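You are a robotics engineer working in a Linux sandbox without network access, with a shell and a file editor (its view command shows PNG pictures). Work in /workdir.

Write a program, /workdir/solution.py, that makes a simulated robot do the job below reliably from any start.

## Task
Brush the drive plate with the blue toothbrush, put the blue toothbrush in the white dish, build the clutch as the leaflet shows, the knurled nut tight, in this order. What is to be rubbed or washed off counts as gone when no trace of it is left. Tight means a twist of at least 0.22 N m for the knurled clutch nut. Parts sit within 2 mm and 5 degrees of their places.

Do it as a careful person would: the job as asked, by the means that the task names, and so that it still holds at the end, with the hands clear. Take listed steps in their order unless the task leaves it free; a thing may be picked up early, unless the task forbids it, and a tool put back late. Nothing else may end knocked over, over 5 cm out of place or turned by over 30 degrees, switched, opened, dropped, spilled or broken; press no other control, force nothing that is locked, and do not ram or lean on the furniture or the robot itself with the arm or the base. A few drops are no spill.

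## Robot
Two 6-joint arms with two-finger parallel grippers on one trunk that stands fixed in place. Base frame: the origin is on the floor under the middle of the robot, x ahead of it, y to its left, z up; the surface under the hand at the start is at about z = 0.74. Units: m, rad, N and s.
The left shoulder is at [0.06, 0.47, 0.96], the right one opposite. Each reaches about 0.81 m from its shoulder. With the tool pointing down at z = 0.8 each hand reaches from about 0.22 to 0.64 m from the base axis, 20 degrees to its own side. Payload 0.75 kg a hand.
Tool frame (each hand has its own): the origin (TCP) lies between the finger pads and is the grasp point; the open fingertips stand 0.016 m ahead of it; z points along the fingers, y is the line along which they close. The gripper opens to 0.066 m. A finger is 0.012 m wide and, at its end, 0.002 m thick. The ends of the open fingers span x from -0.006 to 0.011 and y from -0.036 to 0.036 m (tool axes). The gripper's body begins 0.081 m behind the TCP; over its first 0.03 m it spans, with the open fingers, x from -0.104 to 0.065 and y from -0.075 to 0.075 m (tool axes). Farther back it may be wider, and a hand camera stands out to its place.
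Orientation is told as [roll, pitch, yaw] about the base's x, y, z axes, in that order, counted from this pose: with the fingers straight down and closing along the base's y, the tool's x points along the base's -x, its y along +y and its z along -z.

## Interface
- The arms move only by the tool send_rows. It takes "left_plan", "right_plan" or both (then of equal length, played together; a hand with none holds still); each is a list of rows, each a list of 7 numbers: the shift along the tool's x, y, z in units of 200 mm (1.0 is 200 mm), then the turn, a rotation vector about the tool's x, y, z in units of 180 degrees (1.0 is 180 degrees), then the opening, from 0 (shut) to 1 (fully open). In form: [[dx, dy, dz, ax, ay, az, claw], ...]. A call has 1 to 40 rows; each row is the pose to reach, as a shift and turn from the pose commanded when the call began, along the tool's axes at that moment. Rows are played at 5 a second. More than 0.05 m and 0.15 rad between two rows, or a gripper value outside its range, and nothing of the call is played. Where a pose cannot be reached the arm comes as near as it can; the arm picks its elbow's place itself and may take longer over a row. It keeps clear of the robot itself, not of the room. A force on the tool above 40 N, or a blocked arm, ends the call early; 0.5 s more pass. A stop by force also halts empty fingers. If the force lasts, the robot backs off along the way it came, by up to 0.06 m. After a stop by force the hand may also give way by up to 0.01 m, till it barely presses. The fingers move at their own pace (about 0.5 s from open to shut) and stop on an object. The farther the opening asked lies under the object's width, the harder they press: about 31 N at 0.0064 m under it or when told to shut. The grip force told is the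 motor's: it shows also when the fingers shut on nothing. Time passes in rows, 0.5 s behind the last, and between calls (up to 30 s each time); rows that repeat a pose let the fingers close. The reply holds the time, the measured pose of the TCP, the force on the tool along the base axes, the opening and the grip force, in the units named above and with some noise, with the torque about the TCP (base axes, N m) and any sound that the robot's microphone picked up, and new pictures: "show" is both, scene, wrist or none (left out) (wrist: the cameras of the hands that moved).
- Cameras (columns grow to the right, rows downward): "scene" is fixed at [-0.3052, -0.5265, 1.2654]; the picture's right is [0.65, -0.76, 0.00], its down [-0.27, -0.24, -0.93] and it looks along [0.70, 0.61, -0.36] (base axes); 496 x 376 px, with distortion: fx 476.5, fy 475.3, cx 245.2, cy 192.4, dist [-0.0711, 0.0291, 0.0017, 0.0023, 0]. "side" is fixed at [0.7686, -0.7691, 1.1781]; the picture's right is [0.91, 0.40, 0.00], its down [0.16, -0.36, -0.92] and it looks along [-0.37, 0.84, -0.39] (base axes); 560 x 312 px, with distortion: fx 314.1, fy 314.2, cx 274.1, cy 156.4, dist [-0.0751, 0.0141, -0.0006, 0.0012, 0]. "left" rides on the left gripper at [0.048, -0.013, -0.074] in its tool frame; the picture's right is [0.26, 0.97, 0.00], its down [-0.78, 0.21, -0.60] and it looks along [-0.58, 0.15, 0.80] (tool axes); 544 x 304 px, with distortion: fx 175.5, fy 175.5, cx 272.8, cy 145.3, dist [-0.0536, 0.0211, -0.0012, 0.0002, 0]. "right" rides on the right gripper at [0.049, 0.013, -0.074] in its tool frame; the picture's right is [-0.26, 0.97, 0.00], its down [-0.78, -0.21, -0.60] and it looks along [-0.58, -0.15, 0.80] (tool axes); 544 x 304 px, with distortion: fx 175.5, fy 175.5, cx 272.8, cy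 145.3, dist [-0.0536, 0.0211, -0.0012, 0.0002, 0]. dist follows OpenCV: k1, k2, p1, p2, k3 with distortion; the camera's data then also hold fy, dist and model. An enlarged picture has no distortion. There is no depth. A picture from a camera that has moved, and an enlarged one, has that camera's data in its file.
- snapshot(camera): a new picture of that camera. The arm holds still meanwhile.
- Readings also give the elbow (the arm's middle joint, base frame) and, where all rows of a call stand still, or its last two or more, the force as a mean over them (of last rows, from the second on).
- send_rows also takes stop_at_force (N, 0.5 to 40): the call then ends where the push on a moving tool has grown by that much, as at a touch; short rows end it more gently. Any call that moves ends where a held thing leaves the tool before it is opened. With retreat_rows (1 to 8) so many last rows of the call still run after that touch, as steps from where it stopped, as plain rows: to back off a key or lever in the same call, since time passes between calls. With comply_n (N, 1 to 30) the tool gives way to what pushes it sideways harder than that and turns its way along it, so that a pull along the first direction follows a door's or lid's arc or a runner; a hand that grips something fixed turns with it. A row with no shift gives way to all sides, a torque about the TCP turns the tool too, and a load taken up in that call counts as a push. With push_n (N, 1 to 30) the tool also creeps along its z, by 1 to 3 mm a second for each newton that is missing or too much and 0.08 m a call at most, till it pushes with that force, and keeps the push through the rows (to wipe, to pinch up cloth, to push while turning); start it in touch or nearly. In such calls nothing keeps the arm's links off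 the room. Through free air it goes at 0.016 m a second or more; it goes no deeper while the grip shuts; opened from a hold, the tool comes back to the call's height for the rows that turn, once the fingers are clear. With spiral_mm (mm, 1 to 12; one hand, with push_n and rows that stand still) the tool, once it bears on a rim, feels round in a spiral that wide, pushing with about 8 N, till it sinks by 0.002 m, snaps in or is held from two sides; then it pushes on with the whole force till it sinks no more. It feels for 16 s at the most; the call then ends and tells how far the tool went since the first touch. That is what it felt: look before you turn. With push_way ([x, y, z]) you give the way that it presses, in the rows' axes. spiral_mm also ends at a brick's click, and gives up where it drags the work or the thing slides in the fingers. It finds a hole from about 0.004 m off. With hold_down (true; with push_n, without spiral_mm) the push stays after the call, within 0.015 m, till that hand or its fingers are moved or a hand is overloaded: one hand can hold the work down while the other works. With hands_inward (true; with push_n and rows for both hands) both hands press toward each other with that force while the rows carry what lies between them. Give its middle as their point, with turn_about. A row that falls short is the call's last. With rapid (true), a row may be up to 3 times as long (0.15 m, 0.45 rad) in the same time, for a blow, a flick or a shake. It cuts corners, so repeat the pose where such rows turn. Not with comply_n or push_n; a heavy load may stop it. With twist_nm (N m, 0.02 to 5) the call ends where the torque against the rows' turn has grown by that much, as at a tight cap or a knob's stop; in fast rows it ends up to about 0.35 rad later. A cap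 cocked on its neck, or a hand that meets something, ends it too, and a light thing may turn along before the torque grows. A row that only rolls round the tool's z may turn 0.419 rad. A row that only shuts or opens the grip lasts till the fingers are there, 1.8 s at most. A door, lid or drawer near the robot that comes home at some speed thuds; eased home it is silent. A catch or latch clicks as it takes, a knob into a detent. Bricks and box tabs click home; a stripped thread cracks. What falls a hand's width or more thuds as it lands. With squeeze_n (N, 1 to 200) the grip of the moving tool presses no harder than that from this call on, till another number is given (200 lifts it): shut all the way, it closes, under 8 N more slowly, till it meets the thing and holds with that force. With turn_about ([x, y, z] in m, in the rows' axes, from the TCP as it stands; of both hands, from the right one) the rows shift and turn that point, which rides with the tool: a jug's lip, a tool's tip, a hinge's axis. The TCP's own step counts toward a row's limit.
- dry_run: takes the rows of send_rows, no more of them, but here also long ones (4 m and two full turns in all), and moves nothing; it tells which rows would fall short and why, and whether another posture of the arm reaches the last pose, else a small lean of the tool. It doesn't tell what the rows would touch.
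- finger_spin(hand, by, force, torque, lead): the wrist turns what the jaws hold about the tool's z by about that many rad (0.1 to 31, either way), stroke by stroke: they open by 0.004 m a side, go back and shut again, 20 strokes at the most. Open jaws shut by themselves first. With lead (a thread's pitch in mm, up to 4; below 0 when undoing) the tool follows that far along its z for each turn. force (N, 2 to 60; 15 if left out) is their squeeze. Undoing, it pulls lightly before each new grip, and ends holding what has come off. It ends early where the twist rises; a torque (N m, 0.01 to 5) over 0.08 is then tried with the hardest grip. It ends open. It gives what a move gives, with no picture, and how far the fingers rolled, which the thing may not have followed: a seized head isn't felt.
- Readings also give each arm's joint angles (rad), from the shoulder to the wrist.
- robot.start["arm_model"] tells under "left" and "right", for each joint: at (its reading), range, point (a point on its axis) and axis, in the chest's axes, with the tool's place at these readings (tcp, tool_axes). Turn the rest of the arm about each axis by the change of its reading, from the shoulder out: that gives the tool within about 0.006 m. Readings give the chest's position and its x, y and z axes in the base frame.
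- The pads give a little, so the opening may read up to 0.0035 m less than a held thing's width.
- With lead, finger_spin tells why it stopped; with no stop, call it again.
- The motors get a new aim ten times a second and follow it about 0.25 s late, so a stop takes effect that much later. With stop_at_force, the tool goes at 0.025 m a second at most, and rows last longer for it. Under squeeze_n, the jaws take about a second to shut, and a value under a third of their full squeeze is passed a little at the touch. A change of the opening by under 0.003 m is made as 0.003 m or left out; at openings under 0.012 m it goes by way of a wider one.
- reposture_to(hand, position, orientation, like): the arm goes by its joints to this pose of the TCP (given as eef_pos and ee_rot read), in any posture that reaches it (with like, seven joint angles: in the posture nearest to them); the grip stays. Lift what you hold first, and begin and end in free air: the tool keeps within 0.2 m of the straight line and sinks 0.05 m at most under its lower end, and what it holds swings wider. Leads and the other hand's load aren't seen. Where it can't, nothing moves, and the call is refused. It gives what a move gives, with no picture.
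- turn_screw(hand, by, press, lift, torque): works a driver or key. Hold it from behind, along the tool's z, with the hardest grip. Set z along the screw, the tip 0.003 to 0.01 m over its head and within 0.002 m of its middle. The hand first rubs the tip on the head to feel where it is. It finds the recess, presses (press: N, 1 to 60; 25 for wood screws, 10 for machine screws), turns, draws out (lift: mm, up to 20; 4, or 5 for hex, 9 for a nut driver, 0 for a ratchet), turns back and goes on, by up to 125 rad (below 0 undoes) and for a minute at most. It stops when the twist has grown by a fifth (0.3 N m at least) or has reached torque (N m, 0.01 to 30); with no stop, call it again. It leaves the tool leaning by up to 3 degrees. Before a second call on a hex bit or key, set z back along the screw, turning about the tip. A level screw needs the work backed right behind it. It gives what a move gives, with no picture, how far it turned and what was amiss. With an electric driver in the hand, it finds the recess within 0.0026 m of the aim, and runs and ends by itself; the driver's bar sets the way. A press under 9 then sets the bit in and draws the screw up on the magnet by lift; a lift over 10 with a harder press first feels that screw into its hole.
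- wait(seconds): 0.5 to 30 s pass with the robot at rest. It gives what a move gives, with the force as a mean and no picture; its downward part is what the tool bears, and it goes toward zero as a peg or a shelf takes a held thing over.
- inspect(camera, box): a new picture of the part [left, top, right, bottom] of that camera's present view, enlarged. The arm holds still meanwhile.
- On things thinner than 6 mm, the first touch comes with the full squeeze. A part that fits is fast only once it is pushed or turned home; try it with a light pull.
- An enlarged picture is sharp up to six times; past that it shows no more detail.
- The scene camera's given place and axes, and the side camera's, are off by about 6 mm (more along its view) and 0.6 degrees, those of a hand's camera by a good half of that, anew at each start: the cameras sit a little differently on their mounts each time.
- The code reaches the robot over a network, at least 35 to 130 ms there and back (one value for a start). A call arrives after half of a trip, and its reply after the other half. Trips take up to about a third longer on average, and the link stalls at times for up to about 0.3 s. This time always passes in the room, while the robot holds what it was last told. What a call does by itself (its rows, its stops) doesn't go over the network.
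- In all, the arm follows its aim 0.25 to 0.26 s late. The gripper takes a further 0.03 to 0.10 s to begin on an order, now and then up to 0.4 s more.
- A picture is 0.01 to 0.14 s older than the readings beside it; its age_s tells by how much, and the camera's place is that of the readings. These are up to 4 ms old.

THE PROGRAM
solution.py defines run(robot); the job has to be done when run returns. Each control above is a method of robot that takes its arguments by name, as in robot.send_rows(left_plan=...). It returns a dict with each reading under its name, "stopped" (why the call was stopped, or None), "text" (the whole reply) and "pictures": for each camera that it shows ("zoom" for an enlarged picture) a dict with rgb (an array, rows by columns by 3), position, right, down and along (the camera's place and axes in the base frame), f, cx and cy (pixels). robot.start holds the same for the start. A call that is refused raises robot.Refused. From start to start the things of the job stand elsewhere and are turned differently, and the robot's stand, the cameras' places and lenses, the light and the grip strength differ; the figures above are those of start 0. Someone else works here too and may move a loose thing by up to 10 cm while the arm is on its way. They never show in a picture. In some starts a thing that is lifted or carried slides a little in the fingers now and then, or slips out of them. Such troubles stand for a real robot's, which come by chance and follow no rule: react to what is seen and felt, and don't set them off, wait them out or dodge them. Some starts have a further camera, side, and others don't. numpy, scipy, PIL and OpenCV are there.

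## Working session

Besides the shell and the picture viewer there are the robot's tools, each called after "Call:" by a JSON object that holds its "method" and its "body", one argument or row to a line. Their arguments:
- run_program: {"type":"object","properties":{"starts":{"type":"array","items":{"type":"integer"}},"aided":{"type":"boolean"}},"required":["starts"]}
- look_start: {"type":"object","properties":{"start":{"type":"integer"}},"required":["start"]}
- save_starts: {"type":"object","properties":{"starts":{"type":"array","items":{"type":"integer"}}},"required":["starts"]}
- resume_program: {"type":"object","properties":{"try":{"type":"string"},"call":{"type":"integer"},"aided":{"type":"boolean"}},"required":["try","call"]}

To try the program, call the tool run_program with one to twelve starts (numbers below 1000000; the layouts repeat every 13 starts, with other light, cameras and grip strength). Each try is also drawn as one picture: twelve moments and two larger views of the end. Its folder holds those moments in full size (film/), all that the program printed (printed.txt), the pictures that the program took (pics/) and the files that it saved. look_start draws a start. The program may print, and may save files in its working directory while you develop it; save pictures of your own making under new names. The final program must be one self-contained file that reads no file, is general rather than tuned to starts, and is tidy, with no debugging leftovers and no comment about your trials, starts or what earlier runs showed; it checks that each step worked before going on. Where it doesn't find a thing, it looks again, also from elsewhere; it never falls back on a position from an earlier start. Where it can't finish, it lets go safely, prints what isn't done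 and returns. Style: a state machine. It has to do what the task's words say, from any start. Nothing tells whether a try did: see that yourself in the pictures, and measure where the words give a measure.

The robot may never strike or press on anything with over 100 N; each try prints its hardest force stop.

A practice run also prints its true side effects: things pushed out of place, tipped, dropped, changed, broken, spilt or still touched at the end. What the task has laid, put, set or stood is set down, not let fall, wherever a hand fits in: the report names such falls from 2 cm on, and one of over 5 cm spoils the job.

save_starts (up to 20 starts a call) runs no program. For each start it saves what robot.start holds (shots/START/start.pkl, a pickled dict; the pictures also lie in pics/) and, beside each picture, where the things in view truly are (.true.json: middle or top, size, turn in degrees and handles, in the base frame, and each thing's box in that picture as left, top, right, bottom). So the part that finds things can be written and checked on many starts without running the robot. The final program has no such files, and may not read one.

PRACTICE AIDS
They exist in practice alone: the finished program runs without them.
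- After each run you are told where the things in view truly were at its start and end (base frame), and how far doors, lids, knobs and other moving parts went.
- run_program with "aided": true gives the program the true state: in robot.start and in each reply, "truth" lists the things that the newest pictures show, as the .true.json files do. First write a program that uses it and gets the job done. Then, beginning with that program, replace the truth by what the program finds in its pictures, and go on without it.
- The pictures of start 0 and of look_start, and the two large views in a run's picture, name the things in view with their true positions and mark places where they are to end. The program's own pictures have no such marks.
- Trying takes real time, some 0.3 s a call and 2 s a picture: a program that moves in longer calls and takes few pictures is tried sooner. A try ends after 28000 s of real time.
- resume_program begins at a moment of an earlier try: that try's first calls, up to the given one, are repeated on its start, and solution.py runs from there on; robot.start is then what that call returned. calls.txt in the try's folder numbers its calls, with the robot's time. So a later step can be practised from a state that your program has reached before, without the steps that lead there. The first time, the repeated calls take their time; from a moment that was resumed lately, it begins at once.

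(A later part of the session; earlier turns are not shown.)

```bash
cd /workdir && cat src/m_job.py
```

```text
# ----------------------------------------------------------------------------- the job

RUBBING = 0.55              # the way that the bristles go on each eighth of the plate
UNDER_BRUSH = flat(-21 * MM, 0, 0)      # the place of the brush's rest
DISH_FLOOR = 4.5 * MM
# Heights on the jig.
HUB_TOP, PLATE_TOP, SHAFT_TOP, STUD_TOP = 55 * MM, 86.6 * MM, 88.5 * MM, 102.5 * MM
NUT_ON, NUT_HOME, PITCH = 97.5 * MM, 90 * MM, 1.25 * MM
# The parts in the leaflet's order, with the heights of their undersides.
STEPS = ([(FRICTION, 45.8 * MM), (STEEL, 49.8 * MM), (FRICTION, 51.8 * MM), (PLATE, 52.4 * MM)]
         + [(SPRING, 55.4 * MM)] * 7 + [(COVER, 77.6 * MM), (NUT, NUT_ON)])
# The rims that a part has to pass on its way down, and the play that it has there.
GATES = {PLATE: [(STUD_TOP, 2 * MM), (SHAFT_TOP, 1.2 * MM)], COVER: [(PLATE_TOP, 1.2 * MM)],
         NUT: [(STUD_TOP, 1 * MM)]}


class Job(Team):
    """The state machine. Each state is a method that returns the next one. After a mishap the
    job takes up again at its phase: the state that decides what the present task still needs."""

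    PATIENCE = 30               # states that may pass without progress

    def __init__(self, robot):
        super().__init__(robot)
        self.phase, self.tries = self.calibrate_left, 0
        self.shots = []
        self.stained = list(spokes(8, FIRST_SECTOR + np.pi / 8))    # where the plate is still to be brushed
        self.rounds = 0
        self.cleared = False        # no part lies too close to the jig
        self.seating = None         # the part that was let go on the jig, and its place there
        self.misfits = 0            # times that the part in the hand was offered to its place
        self.turned = 0.0
        self.undone = ["brush the drive plate", "put the toothbrush in the dish", "build the clutch",
                       "tighten the nut"]

    def run(self):
        state = self.phase
        while state:
            self.tries += 1
            if self.tries > self.PATIENCE:
                state = self.begin(self.give_up) if self.phase not in (self.give_up, self.finish) else None
            try:
                state = state and state()
            except Exception as trouble:
                print(f"Trouble: {trouble}.")
                self.note(trouble)
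                state = self.recover
        print("Not done: " + "; ".join(self.undone) + "." if self.undone else "The job is done.")

    def note(self, trouble):
        pass

    def begin(self, phase, done=None):
        """Go on to a phase, having made progress."""
        self.phase, self.tries = phase, 0
        if done:
            self.undone.remove(done)
        return phase

    def recover(self):
        """Draw the hand that was at work straight up and clear."""
        hand = self.out
        hand.ease()
        if not hand.held and hand.claw == 0:
            hand.grip(hand.width + 12 * MM)
        lift = max(20 * MM, self.world.lift(move(hand.tool, hand.bulk())))
        if hand.tool[2, 3] < TABLE + 0.16:
            hand.need(hand.slide(hand.raised(hand.tool, lift), 6 * MM))
        if hand.held:
            hand.check_hold(3)
        return self.phase

    def give_up(self):
        """Put down what is still held."""
        for hand in self.hands:
            if hand.held and self.tries < 8:
                self.lay_brush() if hand.held.kind is BRUSH else self.put_down(hand)
            elif hand.held:
                self.use(hand).slide(shifted(hand.tool, UP * (TABLE - hand.tool[2, 3])), 4 * MM, stop_at_force=10)
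                hand.release(hand.width + 10 * MM, 50 * MM)
        return self.begin(self.finish)

    def finish(self):
        self.out.park()

    # -- getting to know the arms and the table

    def first_scan(self, hand):
        for place, least in zip(SCANS[hand.name], (0.8, 0.75, 0.7, 0.6)):
            self.scan(hand, [place])
            if hand.learn_mount(least):
                break
        else:
            raise Mishap(f"the {hand.name} camera does not show the fingers")
        self.shots = [shot for shot in self.shots if shot[0] is not hand] + self.scan(hand)

    def calibrate_left(self):
        self.world.things.clear()
        self.first_scan(self.left)
        jigs = Chart(self.shots, STOCK[JIG][0]).things(JIG, self.world)
        if not (jigs and self.left.calibrate(jigs[0], 0.23)):
            raise Mishap("the jig is not to be seen")
        self.world.add(jigs[0])
        self.take_stock(self.shots)
        return self.begin(self.calibrate_right)

    def calibrate_right(self):
        """The left hand sees the plate before and after the right one, in case it is moved meanwhile."""
        plate = self.find(self.left, self.loose(PLATE)[0])
        before = plate.T
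        self.first_scan(self.right)
        calibrated = self.right.calibrate(plate, 0.17)
        by_right, plate.T = plate.T, before
        if not (calibrated and self.use(self.left).recognise(plate) and length(plate.T[:2, 3] - before[:2, 3]) < 4 * MM):
            raise Mishap("the drive plate is not where it was")
        self.align(plate.T[:3, 3], by_right[:3, 3])
        return self.begin(self.survey)

    def survey(self):
        """Enter all things anew, now that the pictures fit together, and look again for those missing."""
        self.world.things = self.world.all(JIG) + self.world.all(PLATE)
        if not self.take_stock(self.shots):
            self.take_stock([shot for hand in self.hands for shot in self.scan(hand, shift=(-0.06, 0.1))])
        for brush in self.world.all(BRUSH):
            self.world.add(Thing(BRUSH_REST, brush.T @ UNDER_BRUSH))
        return self.begin(self.brush)

    # -- brushing

    def brush(self):
        hand = self.right
        if self.left.held:
            self.put_down(self.left)
        if hand.held and hand.held.kind is not BRUSH:
            self.put_down(hand)
        if not hand.held:
            return self.take_brush
        return self.rub if self.stained else self.inspect_plate

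    def take_brush(self):
        hand, plate = self.right, self.loose(PLATE)[0]
        brush = self.find(hand, self.loose(BRUSH)[0])
        if brush.level is not None:
            self.world.one(BRUSH_REST).T = brush.T @ UNDER_BRUSH
        costs = {grip: self.planner.taking(hand, brush, grip) + self.planner.rubbing(hand, plate, grip.T).mean()
                 for grip in grips_for(brush)}
        if min(costs.values()) == np.inf:
            raise Mishap("the toothbrush is out of reach")
        self.take(hand, brush, min(costs, key=costs.get))
        return self.phase

    def turn_plate(self):
        """Move and turn the plate so that the brush reaches what is left to do."""
        hand, grasp = self.right, self.right.grasp
        costs_at = cache(lambda x, y: self.planner.rubbing(hand, Thing(PLATE, flat(x, y, TABLE)), grasp))

        def brushing(plate, _):
            angles = np.array(self.stained) + yaw_of(plate.T) - hand.bearing(plate.middle)
            return 2 * costs_at(*plate.T[:2, 3])[np.floor(angles / (np.pi / 4)).astype(int) % 8].mean()

        if self.tries > 10:
            self.lay_brush()
        self.shift(self.loose(PLATE)[0], hand, brushing)
        return self.brush

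    def rub(self):
        """Rub one part of the plate, as low as makes the bristles drag. The plate creeps under
        them, so it is looked at anew each time."""
        hand = self.right
        plate = self.find(hand, self.loose(PLATE)[0])
        self.use(hand).check_hold(2)
        slid = step_of(inv(hand.hold.T) @ hand.grasp)
        if length(slid[:3]) > 10 * MM or length(slid[3:]) > 18 * DEG:
            self.lay_brush()
            return self.brush
        for angle in self.stained:
            T, half, cost = self.planner.stroke(hand, plate, angle, hand.grasp)
            if cost < AWKWARD:
                break
        else:
            return self.turn_plate
        bristles = move(inv(hand.grasp), BRISTLES)
        reach = length((move(T, bristles) - hand.chain.shoulder)[:2])
        hand.travel(shifted(T, UP * 17 * MM))
        hand.need(hand.poise(shifted(T, UP * 7.5 * MM), bristles, 2.5 * MM))
        plate.known, height, lag, rubbed = False, 7.5 * MM, 0.0, 0.0
        while rubbed < RUBBING:
            bears = lag > 3.5 * MM
            if not bears:
                height -= 0.7 * MM + 0.6 * max(0.0, hand.miss(T, bristles)[2] - 1 * MM)
            elif lag > 10 * MM:
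                height += 0.7 * MM
            if abs(height) > 12 * MM:
                raise Mishap("the bristles do not run on the drive plate")
            middle, swing = hand.joints_for(shifted(T, UP * height)), half + np.clip(lag, 0, 6 * MM)
            hand.goal = np.r_[hand.goal[0], middle[1:]]
            sides = (0, -1, -1, 0, 1, 1) * (3 if bears else 1)
            hand.need(hand.send([middle + np.eye(6)[0] * side * swing / reach for side in sides]))
            lag = (hand.goal[0] - hand.q[0]) * reach
            rubbed += 12 * max(swing - lag, 4 * MM) * (bears and lag > 3 * MM)
            hand.note("rub", height, lag, hand.miss(T, bristles)[2])
        hand.need(hand.slide(hand.raised(hand.tool, 40 * MM), 8 * MM))
        self.stained.remove(angle)
        return self.begin(self.brush)

    def inspect_plate(self):
        """Look at the plate from several sides for brown that is left."""
        hand = self.right
        plate, tints = self.find(hand, self.loose(PLATE)[0]), []
        for aside, lean in ((0, 0.6), (-0.9, 0.4), (0.9, 0.3), (0, 0)):
            if self.use(hand).view(plate.middle, 0.19, aside, lean):
                view = hand.picture(plate.points, 25 * MM)
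                if hand.sight(plate, 3 * MM, 3 * DEG, view):
                    tints.append(browning(view, inv(hand.camera(view)) @ plate.T))
                    hand.note("tint", tints[-1] / 10)
            if len(tints) > 1 and np.isfinite(tints).any(0).all():
                break
        if not tints:
            raise Mishap("the drive plate is not to be seen")
        brown = np.any(np.nan_to_num(tints) > CLEAN, 0).reshape(8, 2).any(1)
        self.rounds += 1
        if brown.any() and self.rounds < 4:
            self.stained = list(spokes(8, FIRST_SECTOR + np.pi / 8)[brown])
            return self.begin(self.brush)
        return self.begin(self.stow, None if brown.any() else "brush the drive plate")

    def lay_brush(self):
        """Lay the toothbrush in the dish, on its bristles."""
        hand = self.right
        dish = self.find(hand, self.loose(DISH)[0])
        lying = pose((BRISTLES[0], 0, DISH_FLOOR)) @ SCRUBBING
        places = [flat(*dish.T[:2, 3], TABLE, yaw_of(dish.T) + turn + askew * DEG) @ lying
                  for turn in (0, np.pi) for askew in (0, -8, 8)]
        place = self.planner.place_for(self.use(hand), places, 25 * MM)
        if place is None:
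            raise Mishap("the dish is out of reach")
        hand.set_down(place)

    def stow(self):
        """Put the toothbrush in the dish, and see that it lies there."""
        if self.right.held:
            self.lay_brush()
        brush, dish = self.find(self.right, self.loose(BRUSH)[0]), self.find(self.right, self.loose(DISH)[0])
        if np.all(np.abs(move(inv(dish.T), brush.points)[:, :2]) < np.array([118, 48]) * MM):
            return self.begin(self.build, "put the toothbrush in the dish")
        return self.take_brush

    # -- building

    @property
    def step(self):
        return STEPS[sum(thing.fitted for thing in self.world.things)]

    def seats(self):
        """The poses in which the next part may sit on the jig."""
        (kind, height), jig = self.step, self.world.one(JIG).T
        if kind is SPRING:
            standing = [spring.T[:3, 3] for spring in self.world.all(SPRING) if spring.fitted]
            return [flat(*hole[:2], jig[2, 3] + height, yaw) for hole in move(self.world.one(PLATE).T, HOLES)
                    for yaw in HEADINGS if all(length(hole - other) > 15 * MM for other in standing)]
        yaws = spokes(round(2 * np.pi / kind.shape.period), KEY) if kind.shape.period else HEADINGS
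        return [jig @ flat(0, 0, height, yaw) for yaw in yaws]

    def round_shaft(self, part):
        """Whether a disc hangs round the jig's shaft."""
        x, y, z = part.T[:3, 3] - self.world.one(JIG).T[:3, 3]
        return part.kind in DISCS and np.hypot(x, y) < 24 * MM and z < STUD_TOP

    def places(self, part):
        """The poses in which the part may be let go on the jig, and how high over them it is brought there."""
        places, height = self.seats(), self.step[1]
        if part.kind in DISCS:
            places, height = [shifted(seat, UP * (HUB_TOP + 2 * MM - height)) for seat in places], HUB_TOP + 2 * MM
        if self.round_shaft(part):
            return [place for place in places if abs(yaw_of(inv(place) @ part.T)) < 65 * DEG], 25 * MM
        return places, 20 * MM if part.kind is SPRING else STUD_TOP + 11 * MM - height

    def build(self):
        if self.right.held:
            self.put_down(self.right)
        if self.left.held:
            return self.fit_part
        return self.check_seat if self.seating else self.take_part if self.cleared else self.clear_jig

    def clear_jig(self):
        """Move away the parts that the growing clutch would shut in."""
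        hand, jig = self.left, self.world.one(JIG)
        for part in self.world.all(NUT) + self.world.all(COVER) + self.world.all(SPRING):
            if (self.tries < 12 and not part.moves and length(part.middle - jig.middle) < 0.17
                    and self.planner.taking_later(hand, part) > AWKWARD / 2):
                self.shift(part, hand, lambda part, _: self.planner.taking_later(hand, part))
                return self.build
        self.cleared = True
        return self.begin(self.build)

    def take_part(self):
        """Take the next part, the farthest first. What the left hand cannot use as it lies is moved first."""
        hand = self.left
        part = max(self.loose(self.step[0]),
                   key=lambda part: (part.level is None) + length(part.middle - hand.chain.shoulder))
        near = length((part.middle - hand.chain.shoulder)[:2]) < hand.REACH
        part = self.find(hand if near else self.right, part)
        seats = [seat for seat in self.seats() if part.sits_in(seat)]
        if seats:
            self.seating = part, min(seats, key=lambda seat: abs(yaw_of(inv(seat) @ part.T)))
            return self.check_seat
        placing = self.planner.placing(hand, part, *self.places(part))
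        grip, _, cost = self.planner.best(hand, part, placing) if near else (None, None, np.inf)
        limit = cost - 3 * (1 + part.moves)
        if limit < 1 or not self.shift(part, hand, lambda part, limit: self.planner.best(hand, part, placing, limit)[2], limit):
            self.take(hand, part, grip)
        self.misfits = 0
        return self.build

    def fit_part(self):
        hand, (kind, height), part = self.use(self.left), self.step, self.left.held
        part.T = hand.tool @ inv(hand.grasp)
        places, rise = self.places(part)
        place = self.planner.place_for(hand, places, rise)
        self.misfits += 1
        if place is None or self.misfits > 3:
            self.put_down(hand)
            part.known = False
            return self.build
        if not self.round_shaft(part):
            hand.travel(shifted(place, UP * rise) @ hand.grasp)
            hand.check_hold(2)
        fit = self.fit_disc if kind in DISCS else self.fit_spring if kind is SPRING else self.fit_on_shaft
        self.seating = part, fit(place, height)
        hand.release(hand.width + (5 if kind in DISCS else 9) * MM, 57 * MM if kind in DISCS else 38 * MM)
        return self.check_seat

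    def line_up(self, base, place, rim):
        """Hold the part just over the rim that it has to pass, and see both from there.
        `place` gives the part's pose at a height, from the pose of its base."""
        hand = self.left
        hand.need(hand.poise(place(rim + 4 * MM) @ hand.grasp, inv(hand.grasp)[:3, 3]))
        hand.check_hold(1)
        hand.sight(base, 0.7 * MM, 0.4 * DEG)
        hand.need(hand.poise(place(rim + 4 * MM) @ hand.grasp, inv(hand.grasp)[:3, 3]))

    def fit_disc(self, place, height):
        """The inner finger stops on the hub, so the disc goes on with its far side low and drops the rest."""
        hand, jig = self.left, self.world.one(JIG)
        yaw = yaw_of(inv(jig.T) @ place)

        def dipped(lift):
            """The disc's pose, dipped as far as its seat allows, and the stud behind the inner finger."""
            tips, fingers = (move(hand.grasp, finger_points(hand.width + 2 * MM, back)) for back in (0, 60 * MM))
            near = unit(np.r_[tips.mean(0)[:2], 0])
            inner = (tips @ near).min()
            top = HUB_TOP + max(0.0, 0.6 * MM - tips[:, 2].min())
            for dip in np.linspace(np.clip((top - height - 0.8 * MM) / (inner + 50 * MM), 0, 5 * DEG), 0, 11):
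                T = flat(0, 0, 0, yaw) @ pose(UP * (top - dip * inner), rot(np.cross(near, UP) * dip))
                if JIG.shape.distance(move(T, fingers) + UP * MM).min() > -1.2 * MM:
                    break
            return jig.T @ shifted(T, UP * lift)

        hand.need(hand.slide(dipped(18 * MM) @ hand.grasp, 8 * MM))
        self.line_up(jig, dipped, 5 * MM)
        bias = np.zeros(3)
        for leeway in np.linspace(0, 1, 8):
            hand.need(hand.stroke(shifted(dipped(-1 * MM), bias) @ hand.grasp, 10 * MM))
            miss = hand.held_miss(dipped(0))
            hand.note("disc", miss, yaw_of(inv(dipped(0)) @ hand.tool @ inv(hand.grasp)), dipped(0))
            if length(miss[:2]) < (0.5 + 0.6 * leeway) * MM and miss[2] < (0.8 + 1.5 * leeway) * MM:
                return jig.T @ flat(0, 0, height, yaw)
            bias[:2] = np.clip(bias - 0.4 * miss, -0.8 * MM, 0.8 * MM)[:2]
        raise Mishap(f"the {hand.held.kind.name} does not go onto the hub")

    def fit_spring(self, place, height):
        hand, plate = self.left, self.world.one(PLATE)
        hole = (inv(plate.T) @ place)[:3, 3] * [1, 1, 0]

        def at(z):
            return flat(*move(plate.T, hole + UP * z), yaw_of(place))

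        self.line_up(plate, at, FACE)
        if not hand.enter(at(FACE), 1.9 * MM, 0.9 * MM):
            raise Mishap("the spring does not go into its hole")
        hand.settle(at(2 * MM))
        # The plate has play on its key. If it has come to stand askew, the spring draws it back.
        round_way = unit(np.cross(UP, plate.T[:3, :3] @ hole))
        askew = (wrap(yaw_of(inv(self.world.one(JIG).T) @ plate.T) - KEY) * length(hole)
                 + hand.held_miss(at(0)) @ round_way)
        if abs(askew) > 1.7 * MM:
            hand.need(hand.slide(shifted(hand.tool_at(hand.goal), -0.7 * askew * round_way), 1 * MM))
            hand.note("draw", askew, hand.held_miss(at(3 * MM)) @ round_way)
        return at(3 * MM)

    def fit_on_shaft(self, place, height):
        hand, jig, kind = self.left, self.world.one(JIG), self.left.held.kind
        yaw, top = yaw_of(inv(jig.T) @ place), GATES[kind][0][0]

        def at(z, twist=0):
            return jig.T @ flat(0, 0, z, yaw + twist * DEG)

        hand.need(hand.slide(at(top + 10 * MM) @ hand.grasp, 6 * MM))
        self.line_up(jig, at, top)
        if not all(hand.enter(at(rim), 2.8 * MM, play) for rim, play in GATES[kind]):
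            raise Mishap(f"the {kind.name} does not go onto the shaft")
        for twist in (0, 2, 0, -2, 4, -4) if kind is PLATE else (0, 0):
            if hand.settle(at(height, twist)) < 2.5 * MM:
                if twist:
                    hand.settle(at(height))
                return at(height)
        raise Mishap(f"the {kind.name} does not go home")

    def follow_plate(self):
        """See how the drive plate stands on its key now; the move by which it got there."""
        plate = self.world.one(PLATE)
        before = plate.T
        self.left.sight(plate, 0.7 * MM, 1.5 * DEG)
        for spring in self.world.all(SPRING):
            spring.T = plate.T @ inv(before) @ spring.T if spring.fitted else spring.T
        return plate.T @ inv(before)

    def sits(self, part, seat):
        """Whether a part is seen at its seat, from where the hand is or else from two more sides.
        If not, it is left at the pose in which it was seen last."""
        hand, seen = self.use(self.left), seat
        for side, doubt in ((None, 0.7 * MM), ((0, 0.1), 1 * MM), ((0.9, 0.4), 4 * MM)):
            part.T, part.level = seat, None
            if side and not hand.view(part.middle, 0.12 + 0.8 * part.kind.radius, *side):
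                continue
            if part.kind is SPRING:
                part.T = seat = self.follow_plate() @ seat
            if hand.sight(part, doubt, 3 * DEG):
                seen = part.T
                if part.sits_in(seat):
                    return True
        part.T = seen
        return False

    def check_seat(self):
        part, seat = self.seating
        sits, self.seating = self.sits(part, seat), None
        if not sits:
            raise Mishap(f"the {part.kind.name} does not sit in its place")
        part.T, part.level, part.fitted = flat(*part.T[:2, 3], seat[2, 3], yaw_of(part.T)), seat[2, 3], True
        if part.kind is NUT:
            return self.begin(self.tighten, "build the clutch")
        return self.begin(self.build)

    # -- tightening

    def tighten(self):
        """Turn the nut stroke by stroke, until it has twice in a row withstood the wrist."""
        hand, jig, nut = self.use(self.left), self.world.one(JIG), self.world.one(NUT)
        travel = 2 * np.pi * (NUT_ON - NUT_HOME) / PITCH

        def at(yaw, lift=0.0):
            height = max(NUT_HOME, NUT_ON - PITCH * (self.turned + first - yaw) / (2 * np.pi))
            return flat(*move(jig.T, UP * (height + lift)), yaw) @ grasp

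        grasp, first, last = self.planner.turns(hand, nut)
        hand.claw = NUT_OPENING / OPENING
        hand.travel(at(first, 30 * MM))
        hand.sight(jig, 0.7 * MM, 0.4 * DEG)
        hand.need(hand.poise(at(first, 6 * MM)))
        stops = 0
        while stops < 2:
            if length(hand.miss(at(first, 0.5 * MM))) > 1.5 * MM:
                hand.need(hand.poise(at(first, 0.5 * MM), within=1.2 * MM))
            hand.ease()
            hand.grip(0)
            if abs(hand.width - 2 * NUT.radius + 1.5 * MM) > 3.5 * MM:
                raise Mishap("the fingers missed the knurled nut")
            slow = stops > 0 or self.turned > travel + 1.5
            yaws = np.arange(first, max(last, first - 1) if slow else last, -0.03 if slow else -0.13)[1:]
            twist = 0.36 if slow and self.turned < travel + 4 else 0.26
            arrived = hand.send([hand.joints_for(at(yaw, -0.6 * MM)) for yaw in yaws], twist_nm=twist)
            hand.need(arrived or hand.says("the torque grew"))
            stroke = (first - yaw_of(hand.tool @ inv(grasp)) + 0.5) % (2 * np.pi) - 0.5
            hand.note("turn", stroke / DEG / 1e3, self.turned / DEG / 1e3, twist, hand.miss(at(first - stroke)), hand.torque)
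            self.turned += max(0.0, stroke)
            stops = 0 if arrived or self.turned < travel - 2 else stops + 1
            hand.grip(NUT_OPENING, 3)
            if stops < 2:
                back = np.linspace(first - stroke, first + 0.03, 2 + int(abs(stroke) / 0.35))[1:]
                lift = PITCH * (first - back) / (2 * np.pi) * (self.turned < travel)
                hand.need(hand.send([hand.joints_for(at(yaw, z + 0.5 * MM)) for yaw, z in zip(back, lift)]
                                    + [hand.joints_for(at(first, 0.5 * MM))] * 2, rapid=True))
            self.tries += 0.25
            if self.tries > self.PATIENCE:
                raise Mishap("the knurled nut does not come tight")
        hand.release(NUT_OPENING, 38 * MM)
        if not self.sits(nut, jig.T @ flat(0, 0, NUT_HOME)):
            self.turned = travel - 2 * np.pi * max(0.0, nut.T[2, 3] - jig.T[2, 3] - NUT_HOME) / PITCH
            raise Mishap("the knurled nut is not down on the cover")
        return self.begin(self.finish, "tighten the nut")


def run(robot):
    Job(robot).run()
```

```bash
cd /workdir && cat src/e_view.py src/g_arm.py
```

```text
# ----------------------------------------------------------------------------- pictures

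class View:
    """An enlarged (pinhole) picture. Poses of things are given in its camera's frame."""

    def __init__(self, picture):
        self.rgb = picture["rgb"]
        self.f, self.centre = picture["f"], np.array([picture["cx"], picture["cy"]])
        axes = np.column_stack([picture["right"], picture["down"], picture["along"]])
        self.told = pose(picture["position"], Rotation.from_matrix(axes).as_matrix())
        self.size = np.array(self.rgb.shape[1::-1])
        self.smooth = cv2.GaussianBlur(np.sqrt(self.rgb.astype(np.float32) + 4) * 8, (0, 0), 0.7)
        self.free = np.ones(self.rgb.shape[:2], np.uint8)
        self._slopes = {}

    def pixels(self, points):
        return self.centre + self.f * points[..., :2] / np.maximum(points[..., 2:], 1e-4)

    def rays(self, pixels):
        pixels = np.asarray(pixels, float)
        return np.concatenate([(pixels - self.centre) / self.f, np.ones_like(pixels[..., :1])], -1)

    def open_at(self, pixels, border=3):
        inside = np.all((pixels > border) & (pixels < self.size - 1 - border), -1)
        index = np.clip(np.round(pixels), 0, self.size - 1).astype(int)
        return inside & (self.free[index[..., 1], index[..., 0]] > 0)

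    def sample(self, pixels, image=None):
        pixels = pixels.astype(np.float32)
        return cv2.remap(self.smooth if image is None else image, pixels[..., 0], pixels[..., 1],
                         cv2.INTER_LINEAR, borderMode=cv2.BORDER_REPLICATE)

    def outline(self, shape, T, others=()):
        """The visible edge points of a shape: points, pixels, normals, weights, plain sides."""
        points, tangents, weight, plain = shape.edges(inv(T)[:3, 3])
        points, tangents = move(T, points), tangents @ T[:3, :3].T
        pixels = self.pixels(points)
        along = self.pixels(points + 1e-4 * tangents) - pixels
        seen = np.linalg.norm(along, axis=1) * points[:, 2] / (self.f * 1e-4)
        weight = weight * self.open_at(pixels) * np.minimum(1, 1.5 * seen) * (points[:, 2] > 0.02)
        for other, place in others:
            back = inv(place)
            weight = weight * ~other.hides(move(back, points), back[:3, 3], 0.4 * MM)
        return points, pixels, unit(along)[:, ::-1] * [-1, 1], weight, plain

    def edges_across(self, pixels, normals, plain, reach):
        """Offsets along the normals at which the picture has an edge, and their strengths."""
        offsets = np.arange(-reach - 6.5, reach + 6.6, 0.5)
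        tangents = normals[:, ::-1] * [1, -1]
        line = pixels[:, None] + offsets[:, None] * normals[:, None]
        profile = sum(self.sample(line + side * tangents[:, None]) for side in (-2, -1, 0, 1, 2)) / 5
        slope = np.linalg.norm(profile[:, 3:] - profile[:, :-3], axis=2) / 1.5
        before, here, after = slope[:, 10:-12], slope[:, 11:-11], slope[:, 12:-10]
        peak = (here > before) & (here >= after)
        fine = 0.25 * (before - after) / np.minimum(before - 2 * here + after, -1e-6)
        mean = cv2.blur(slope, (7, 1))
        beside = np.where(plain[:, None] > 0, mean[:, 19:-3], mean[:, 3:-19]) * np.abs(plain[:, None])
        return (offsets[12:-13] + 0.25 + np.clip(fine, -0.3, 0.3),
                peak * here ** 2 / (here ** 2 + EDGE_SLOPE ** 2 + (5 * beside) ** 2))

    def slopes(self, blur):
        """For each of eight directions, how strongly an edge runs across it near each pixel."""
        if blur not in self._slopes:
            image = cv2.GaussianBlur(self.smooth, (0, 0), 0.7)
            gx, gy = (cv2.Sobel(image, cv2.CV_32F, *d) / 8 for d in ((1, 0), (0, 1)))
            total = np.sum(gx * gx + gy * gy, 2)
            maps = []
            for angle in np.arange(8) * np.pi / 8:
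                across = np.sum((gx * np.cos(angle) + gy * np.sin(angle)) ** 2, 2)
                strength = (2 * across - total).clip(0) / (total + EDGE_SLOPE ** 2)
                strength = np.where(self.free > 0, strength, 0.15).astype(np.float32)
                maps.append(cv2.GaussianBlur(strength, (0, 0), blur)
                            - 0.6 * cv2.GaussianBlur(strength, (0, 0), 4 * blur + 4))
            self._slopes[blur] = np.array(maps)
        return self._slopes[blur]

    def match(self, shape, T, reach, others=(), blur=1.0):
        """The best score of the shape's outline within reach pixels, and the pose there."""
        _, pixels, normals, weight, _ = self.outline(shape, T, others)
        use = weight > 0
        if use.sum() < 6:
            return -1.0, T
        reach = int(reach)
        maps = np.pad(self.slopes(blur), ((0, 0), (reach, reach), (reach, reach)))
        bins = np.round(np.arctan2(normals[:, 1], normals[:, 0]) * 8 / np.pi).astype(int) % 8
        score = np.zeros((2 * reach + 1, 2 * reach + 1), np.float32)
        for (u, v), k, w in zip(np.round(pixels[use]).astype(int), bins[use], weight[use]):
            score += w * maps[k, v:v + 2 * reach + 1, u:u + 2 * reach + 1]
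        v, u = np.unravel_index(np.argmax(score), score.shape)
        middle = np.average(pixels[use], 0, weight[use])
        old, new = unit(self.rays(middle)), unit(self.rays(middle + [u - reach, v - reach]))
        return float(score[v, u] / weight.sum()), pose(axes=rot(np.cross(old, new))) @ T


EDGE_SLOPE = 3.0


class Fit:
    """A fitted pose, with the share of the outline found and the information it carries."""

    def __init__(self, T, share, count, information):
        self.T, self.share, self.count, self.information = T, share, count, information


def refine(shape, T, sights, spread, reach=6.0, anchor=None):
    """Fit the pose T of a shape to its edges in one or more pictures.

    sights: (view, pose of T's frame in that camera, [(hiding shape, pose in T's frame)]).
    spread: how far the pose may lie from the anchor, along and about the shape's own axes.
    """
    anchor = T if anchor is None else anchor
    prior = np.diag(1 / np.square(spread)) if np.ndim(spread) == 1 else np.linalg.inv(spread)
    widths = [w for w in (reach / 2, reach / 3) if w > 1.6] + [1.6, 1.0, 0.7]
    share = count = 0.0
    information = np.zeros((6, 6))
    for width in widths:
        found = []
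        for view, frame, others in sights:
            placed = frame @ T
            points, pixels, normals, weight, plain = view.outline(
                shape, placed, [(s, frame @ P) for s, P in others])
            use = weight > 0
            if not use.any():
                continue
            points, normals = points[use], normals[use]
            push = np.c_[normals, -np.sum(normals * points[:, :2], 1) / points[:, 2]]
            push = (push * view.f / points[:, 2:]) @ placed[:3, :3]
            jacobian = np.c_[push, np.cross(move(inv(placed), points), push)]
            found.append((jacobian, weight[use],
                          *view.edges_across(pixels[use], normals, plain[use], np.ceil(2.5 * width))))
        if not found:
            return Fit(T, 0.0, 0.0, information)
        jacobian, weight, offsets, strength = (np.concatenate(part) for part in zip(*found))
        step, away = np.zeros(6), step_of(inv(anchor) @ T)
        for _ in range(6):
            miss = offsets - (jacobian @ step)[:, None]
            belief = strength * np.exp(-0.5 * (miss / width) ** 2)
            total = belief.sum(1)
            trust = weight * total / (total + 0.15) / (2 * width) ** 2
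            target = np.sum(belief * offsets, 1) / (total + 1e-9)
            information = jacobian.T @ (jacobian * trust[:, None])
            step = np.linalg.solve(information + prior, jacobian.T @ (trust * target) - prior @ away)
        T = T @ nudge(step)
        near = np.max(strength * (np.abs(miss) < 1.0), 1) > 0.3
        count = float(weight @ near)
        share = count / weight.sum()
    return Fit(T, share, count, information)


def locate(view, shape, T, spread, others=()):
    """Seek a shape round the pose T, as far as the covariance `spread` allows, and fit it."""
    doubt = np.sqrt(np.diag(spread))
    reach = min(110, 3 + 3 * doubt[:2].max() * view.f / T[2, 3])
    span = min(3 * doubt[5], shape.period / 2)
    scales = (0.94, 0.97, 1, 1.03, 1.06) if doubt[2] > 3 * MM else (1,)

    def turned(P, span, step):
        turns = np.linspace(-span, span, 1 + 2 * int(np.ceil(span / step - 0.5))) if span > step / 2 else [0.0]
        return [P @ flat(0, 0, 0, turn) for turn in turns]

    def unturned(P):
        return P @ flat(0, 0, 0, -yaw_of(inv(T) @ P))

    def best(poses, reach):
        return max((view.match(shape, P, reach, others, 1.2) for P in poses), key=lambda found: found[0])[1]

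    def fitted(P):
        anchor = T @ flat(0, 0, 0, yaw_of(inv(T) @ P) if span > 10 * DEG else 0)
        return refine(shape, P, [(view, np.eye(4), others)], spread, 6, anchor)

    found = best([P for scale in scales
                  for P in turned(pose(T[:3, 3] * scale, T[:3, :3]), span, max(span / 4, 4 * DEG))], reach)
    if span <= 10 * DEG:
        return fitted(found)
    fit = fitted(best(turned(unturned(found), span, 2.5 * DEG), 5))
    again = fitted(best(turned(fit.T, min(2 * span, shape.period / 2, 30 * DEG), 1.5 * DEG), 1))
    return again if again.share > fit.share else fit

# ----------------------------------------------------------------------------- the arms

class Arm:
    """One arm: its readings, the errors found in them, and its moves.

    Poses are true ones. `errors` holds the joints' offsets (6), the base's shift and
    tilt (5) and the camera's place on its mount (6).
    """

    ERROR_SPREAD = np.r_[np.array([1.2, 1, 1, 4, 1.5, 4]) * DEG, np.array([3, 3, 4]) * MM,
                         np.full(2, 0.3 * DEG), np.array([4, 4, 7]) * MM, np.full(3, 0.4 * DEG)]
    PLAY = np.array([0.07, 0.85, 0.3, 0.1, 0.15, 0.1]) * DEG      # lag of each joint by friction
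    SAG = np.array([0, -0.7, 0.1, 0, -0.2, 0]) * DEG              # and by the arm's weight
    RUN_UP = np.array([0.35, 0.3, 0.4, 0.5, 0.5, 0.5]) * DEG
    GIVE = 0.32 * DEG           # of the shoulder, for each newton in the hand
    STRETCH = 0.594             # the farthest that the wrist goes from the shoulder
    REACH = 0.745               # and the farthest that a slanting hand takes things from
    TOUCH = 4.0                 # friction alone reads as less upward force than this

    def __init__(self, robot, name):
        self.robot, self.name = robot, name
        start = robot.start
        self.chain = Chain(start["arm_model"][name], np.array(start["chest position"]).round(2))
        self.lens = start["pictures"][name]
        self.read(start)
        self.told_mount = inv(self.told) @ View(self.lens).told
        self.errors = np.zeros(len(self.ERROR_SPREAD))
        self.claw = min(1.0, self.width / OPENING + 0.01)
        self.lag = np.c_[self.SAG, self.PLAY]           # per joint: steady part, part by direction
        self.lag_doubt = np.array([np.diag([0.5 * DEG, 0.25 * p]) ** 2 for p in self.PLAY])
        self.side = np.zeros(6)                         # which way each joint last went
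        self.aim, self.goal = self.told, self.q

    def read(self, reply):
        axes = Rotation.from_euler("xyz", reply[self.name + "_ee_rot"]).as_matrix() @ FINGERS_DOWN
        self.told = pose(reply[self.name + "_eef_pos"], axes)
        self.q = self.chain.inverse(self.told)
        self.width = reply[self.name + "_width"]
        self.force = np.array(reply[self.name + "_wrist_force"])
        self.torque = np.array(reply[self.name + "_torque"])
        self.reply = reply

    def says(self, words):
        return words in self.reply["text"]

    # -- the calibrated model

    @property
    def base(self):
        foot = self.chain.shoulder
        return pose(foot) @ nudge(np.r_[self.errors[6:11], 0]) @ pose(-foot)

    @property
    def mount(self):
        return self.told_mount @ nudge(self.errors[11:])

    def tool_at(self, q):
        return self.base @ self.chain.forward(q + self.errors[:6])[0]

    @property
    def tool(self):
        return self.tool_at(self.q)

    def joints_for(self, T):
        return self.chain.inverse(inv(self.base) @ T) - self.errors[:6]

    def camera_at(self, q):
        """The camera's pose, and its twist about the origin per joint angle and per error."""
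        T, points, axes = self.chain.forward(q + self.errors[:6])
        camera = self.base @ T @ self.mount
        by_joint = np.c_[np.cross(points, axes), axes].T
        by_base = carry(pose(self.chain.shoulder))[:, :5]
        return camera, by_joint, np.c_[by_joint, by_base, carry(camera)]

    def strain(self, T):
        """How awkward a pose is for the arm; infinite if it is out of reach."""
        told = inv(self.base) @ T
        stretch = self.chain.stretch(told)
        if not 0.17 < stretch < self.STRETCH:
            return np.inf
        q = self.chain.inverse(told) - self.errors[:6]
        low, high = self.chain.limits.T
        if np.any((q < low + 0.05) | (q > high - 0.05)) or q[4] < 0.3 or abs(q[3]) > 1.7:
            return np.inf
        return (max(0, (stretch - 0.56) / 0.034) ** 2 + max(0, (0.8 - q[4]) / 0.4) ** 2
                + 0.5 * q[3] ** 2 + 0.1 * q[5] ** 2)

    # -- moves

    def send(self, route, learn=None, **options):
        """Play joint angles as rows, each led by the lag that its joints will have."""
        aims, last, pace = [], self.aim, 3 if options.get("rapid") else 1
        for q in route:
            self.side = np.clip(self.side + (q - self.goal) / (0.06 * DEG), -1, 1)
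            self.goal = q
            aim = self.chain.forward(q + self.lag[:, 0] + self.lag[:, 1] * self.side)[0]
            step = step_of(inv(last) @ aim)
            count = 1 + int(max(length(step[:3]) / 0.048, length(step[3:]) / 0.145) / pace)
            aims += [last @ nudge(step * (k + 1) / count) for k in range(count)]
            last = aim
        rows = []
        for aim in aims:
            step = step_of(inv(self.aim) @ aim)
            rows.append([*(step[:3] / 0.2).tolist(), *(step[3:] / np.pi).tolist(), self.claw])
            if len(rows) == 40 or length(step[3:]) > 2.5 or aim is aims[-1]:
                self.read(self.robot.send_rows(**{self.name + "_plan": rows}, **options))
                self.aim, rows = aim, []
                if self.reply["stopped"] or self.says("commanded pose is now") or self.says("out of reach"):
                    self.resume()
                    return False
        if learn is not None and self.force[2] < self.TOUCH:
            self.learn(learn)
        return True

    def resume(self):
        """Take up from the readings after the robot has moved the arm by itself."""
        self.side, self.goal, self.aim = np.zeros(6), self.q, self.told
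        self.lag_doubt[:, 0, 0] += (0.3 * self.PLAY) ** 2

    def learn(self, travel):
        """Correct the joints' lags by how far they came to rest from their goal."""
        for j, miss in enumerate(self.goal - self.q):
            doubt, h = self.lag_doubt[j], np.array([1.0, self.side[j]])
            doubt[0, 0] += (0.1 * DEG) ** 2 * (0.5 + 10 * travel)
            gain = doubt @ h / (h @ doubt @ h + (0.13 * DEG) ** 2)
            self.lag[j] += gain * np.clip(miss, -2 * DEG, 2 * DEG)
            doubt -= np.outer(gain, h @ doubt)
        play = np.clip(self.lag[:, 1], self.PLAY - 0.1 * DEG, 1.5 * self.PLAY)
        self.lag = np.c_[self.lag[:, 0] + (self.lag[:, 1] - play) * self.side, play]

    def burden(self, weight):
        """Allow for the shoulder's sag under a weight that is taken up or, below 0, put off."""
        self.lag[1, 0] -= weight * self.GIVE
        self.lag_doubt[1, 0, 0] += (0.5 * weight * self.GIVE) ** 2

    def line(self, T, step, start=None):
        """Joint angles along a straight line of the tool."""
        start = self.tool_at(self.goal) if start is None else start
        shift, turn = T[:3, 3] - start[:3, 3], rotvec(T @ inv(start))
        count = int(np.ceil(max(length(shift) / step, length(turn) / 0.13, 1)))
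        return [self.joints_for(pose(start[:3, 3] + shift * t, rot(turn * t) @ start[:3, :3]))
                for t in np.arange(1, count + 1) / count]

    def sweep(self, q):
        """Joint angles along a straight line of the joints."""
        change = q - self.goal
        count = int(np.ceil(max(np.abs(change) @ [0.65, 0.65, 0.4, 0.2, 0.2, 0] / 0.035,
                                length(change) / 0.12, 1)))
        return list(self.goal + np.outer(np.arange(1, count + 1) / count, change))

    def slide(self, T, step, **options):
        route = self.line(T, step)
        return self.send(route + route[-1:], **options)

    def stroke(self, T, height, free=False):
        """Come down on a pose from above. The joints stick, so each takes a run-up and arrives
        from a known side. A stroke that touches nothing teaches how far they lag."""
        heights = np.r_[np.linspace(height, 2.5 * MM, 1 + int(height / (4 * MM))), 1 * MM, 0, 0]
        down = [self.joints_for(shifted(T, UP * z)) for z in heights]
        start = down[0] - np.where(down[-1] >= down[0], 1, -1) * self.RUN_UP
        route = self.line(shifted(T, UP * height), 8 * MM)[:-1] + [start, start] + down
        return self.send(route, learn=0.1 if free else None)

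    def miss(self, T, point=TIP):
        """By what a point of the hand is off from where it would be at this pose."""
        return move(self.tool, point) - move(T, point)

    def poise(self, T, point=TIP, within=0.7 * MM):
        """Repeat strokes in free air until they end close to the pose."""
        for _ in range(4):
            if not self.stroke(T, 9 * MM, free=True):
                return False
            if length(self.miss(T, point)) < within:
                break
        return True

    def ease(self):
        """Take the strain off the shoulder, which would else creep on or keep pressing."""
        self.side[1] = 0.0
        self.goal = np.r_[self.goal[0], self.q[1], self.goal[2:]]

    def raised(self, T, lift):
        """The pose that much higher, drawn in as far as the arm's reach demands."""
        inward = unit(np.r_[(self.chain.shoulder - T[:3, 3])[:2], 0])
        for pull in np.arange(0, 0.2, 0.003):
            high = shifted(T, UP * lift + inward * pull)
            if self.chain.stretch(inv(self.base) @ high) < self.STRETCH + 3 * MM:
                break
        return high

    def grip(self, width, rows=4, **options):
        self.claw = float(np.clip(width / OPENING, 0, 1))
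        return self.send([self.goal] * rows, **options)

    def bearing(self, point):
        """The direction from the shoulder to a point."""
        return np.arctan2(*(point - self.chain.shoulder)[1::-1])

    # -- pictures

    def look(self, points=None, margin=0.1, zoom=6.0):
        """A picture from the hand's camera, enlarged round points given in the camera's frame."""
        size = np.array(self.lens["rgb"].shape[1::-1], float)
        low, span = np.zeros(2), size
        if points is not None:
            xy = points[:, :2] / np.maximum(points[:, 2:], 0.02)
            square = np.minimum(np.sum(xy ** 2, 1, keepdims=True), 3)
            xy *= 1 + self.lens["dist"][0] * square + self.lens["dist"][1] * square ** 2
            pixels = np.clip(xy * self.lens["f"] + [self.lens["cx"], self.lens["cy"]], 0, size)
            span = size * np.clip(np.max(np.ptp(pixels, axis=0) / size) * (1 + margin), 1 / zoom, 1)
            low = np.clip((pixels.min(0) + pixels.max(0) - span) / 2, 0, size - span)
        box = [int(v) for v in np.round(np.r_[low, low + span])]
        view = View(self.robot.inspect(camera=self.name, box=box)["pictures"]["zoom"])
        view.q = self.chain.inverse(view.told @ inv(self.told_mount))
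        return view
```

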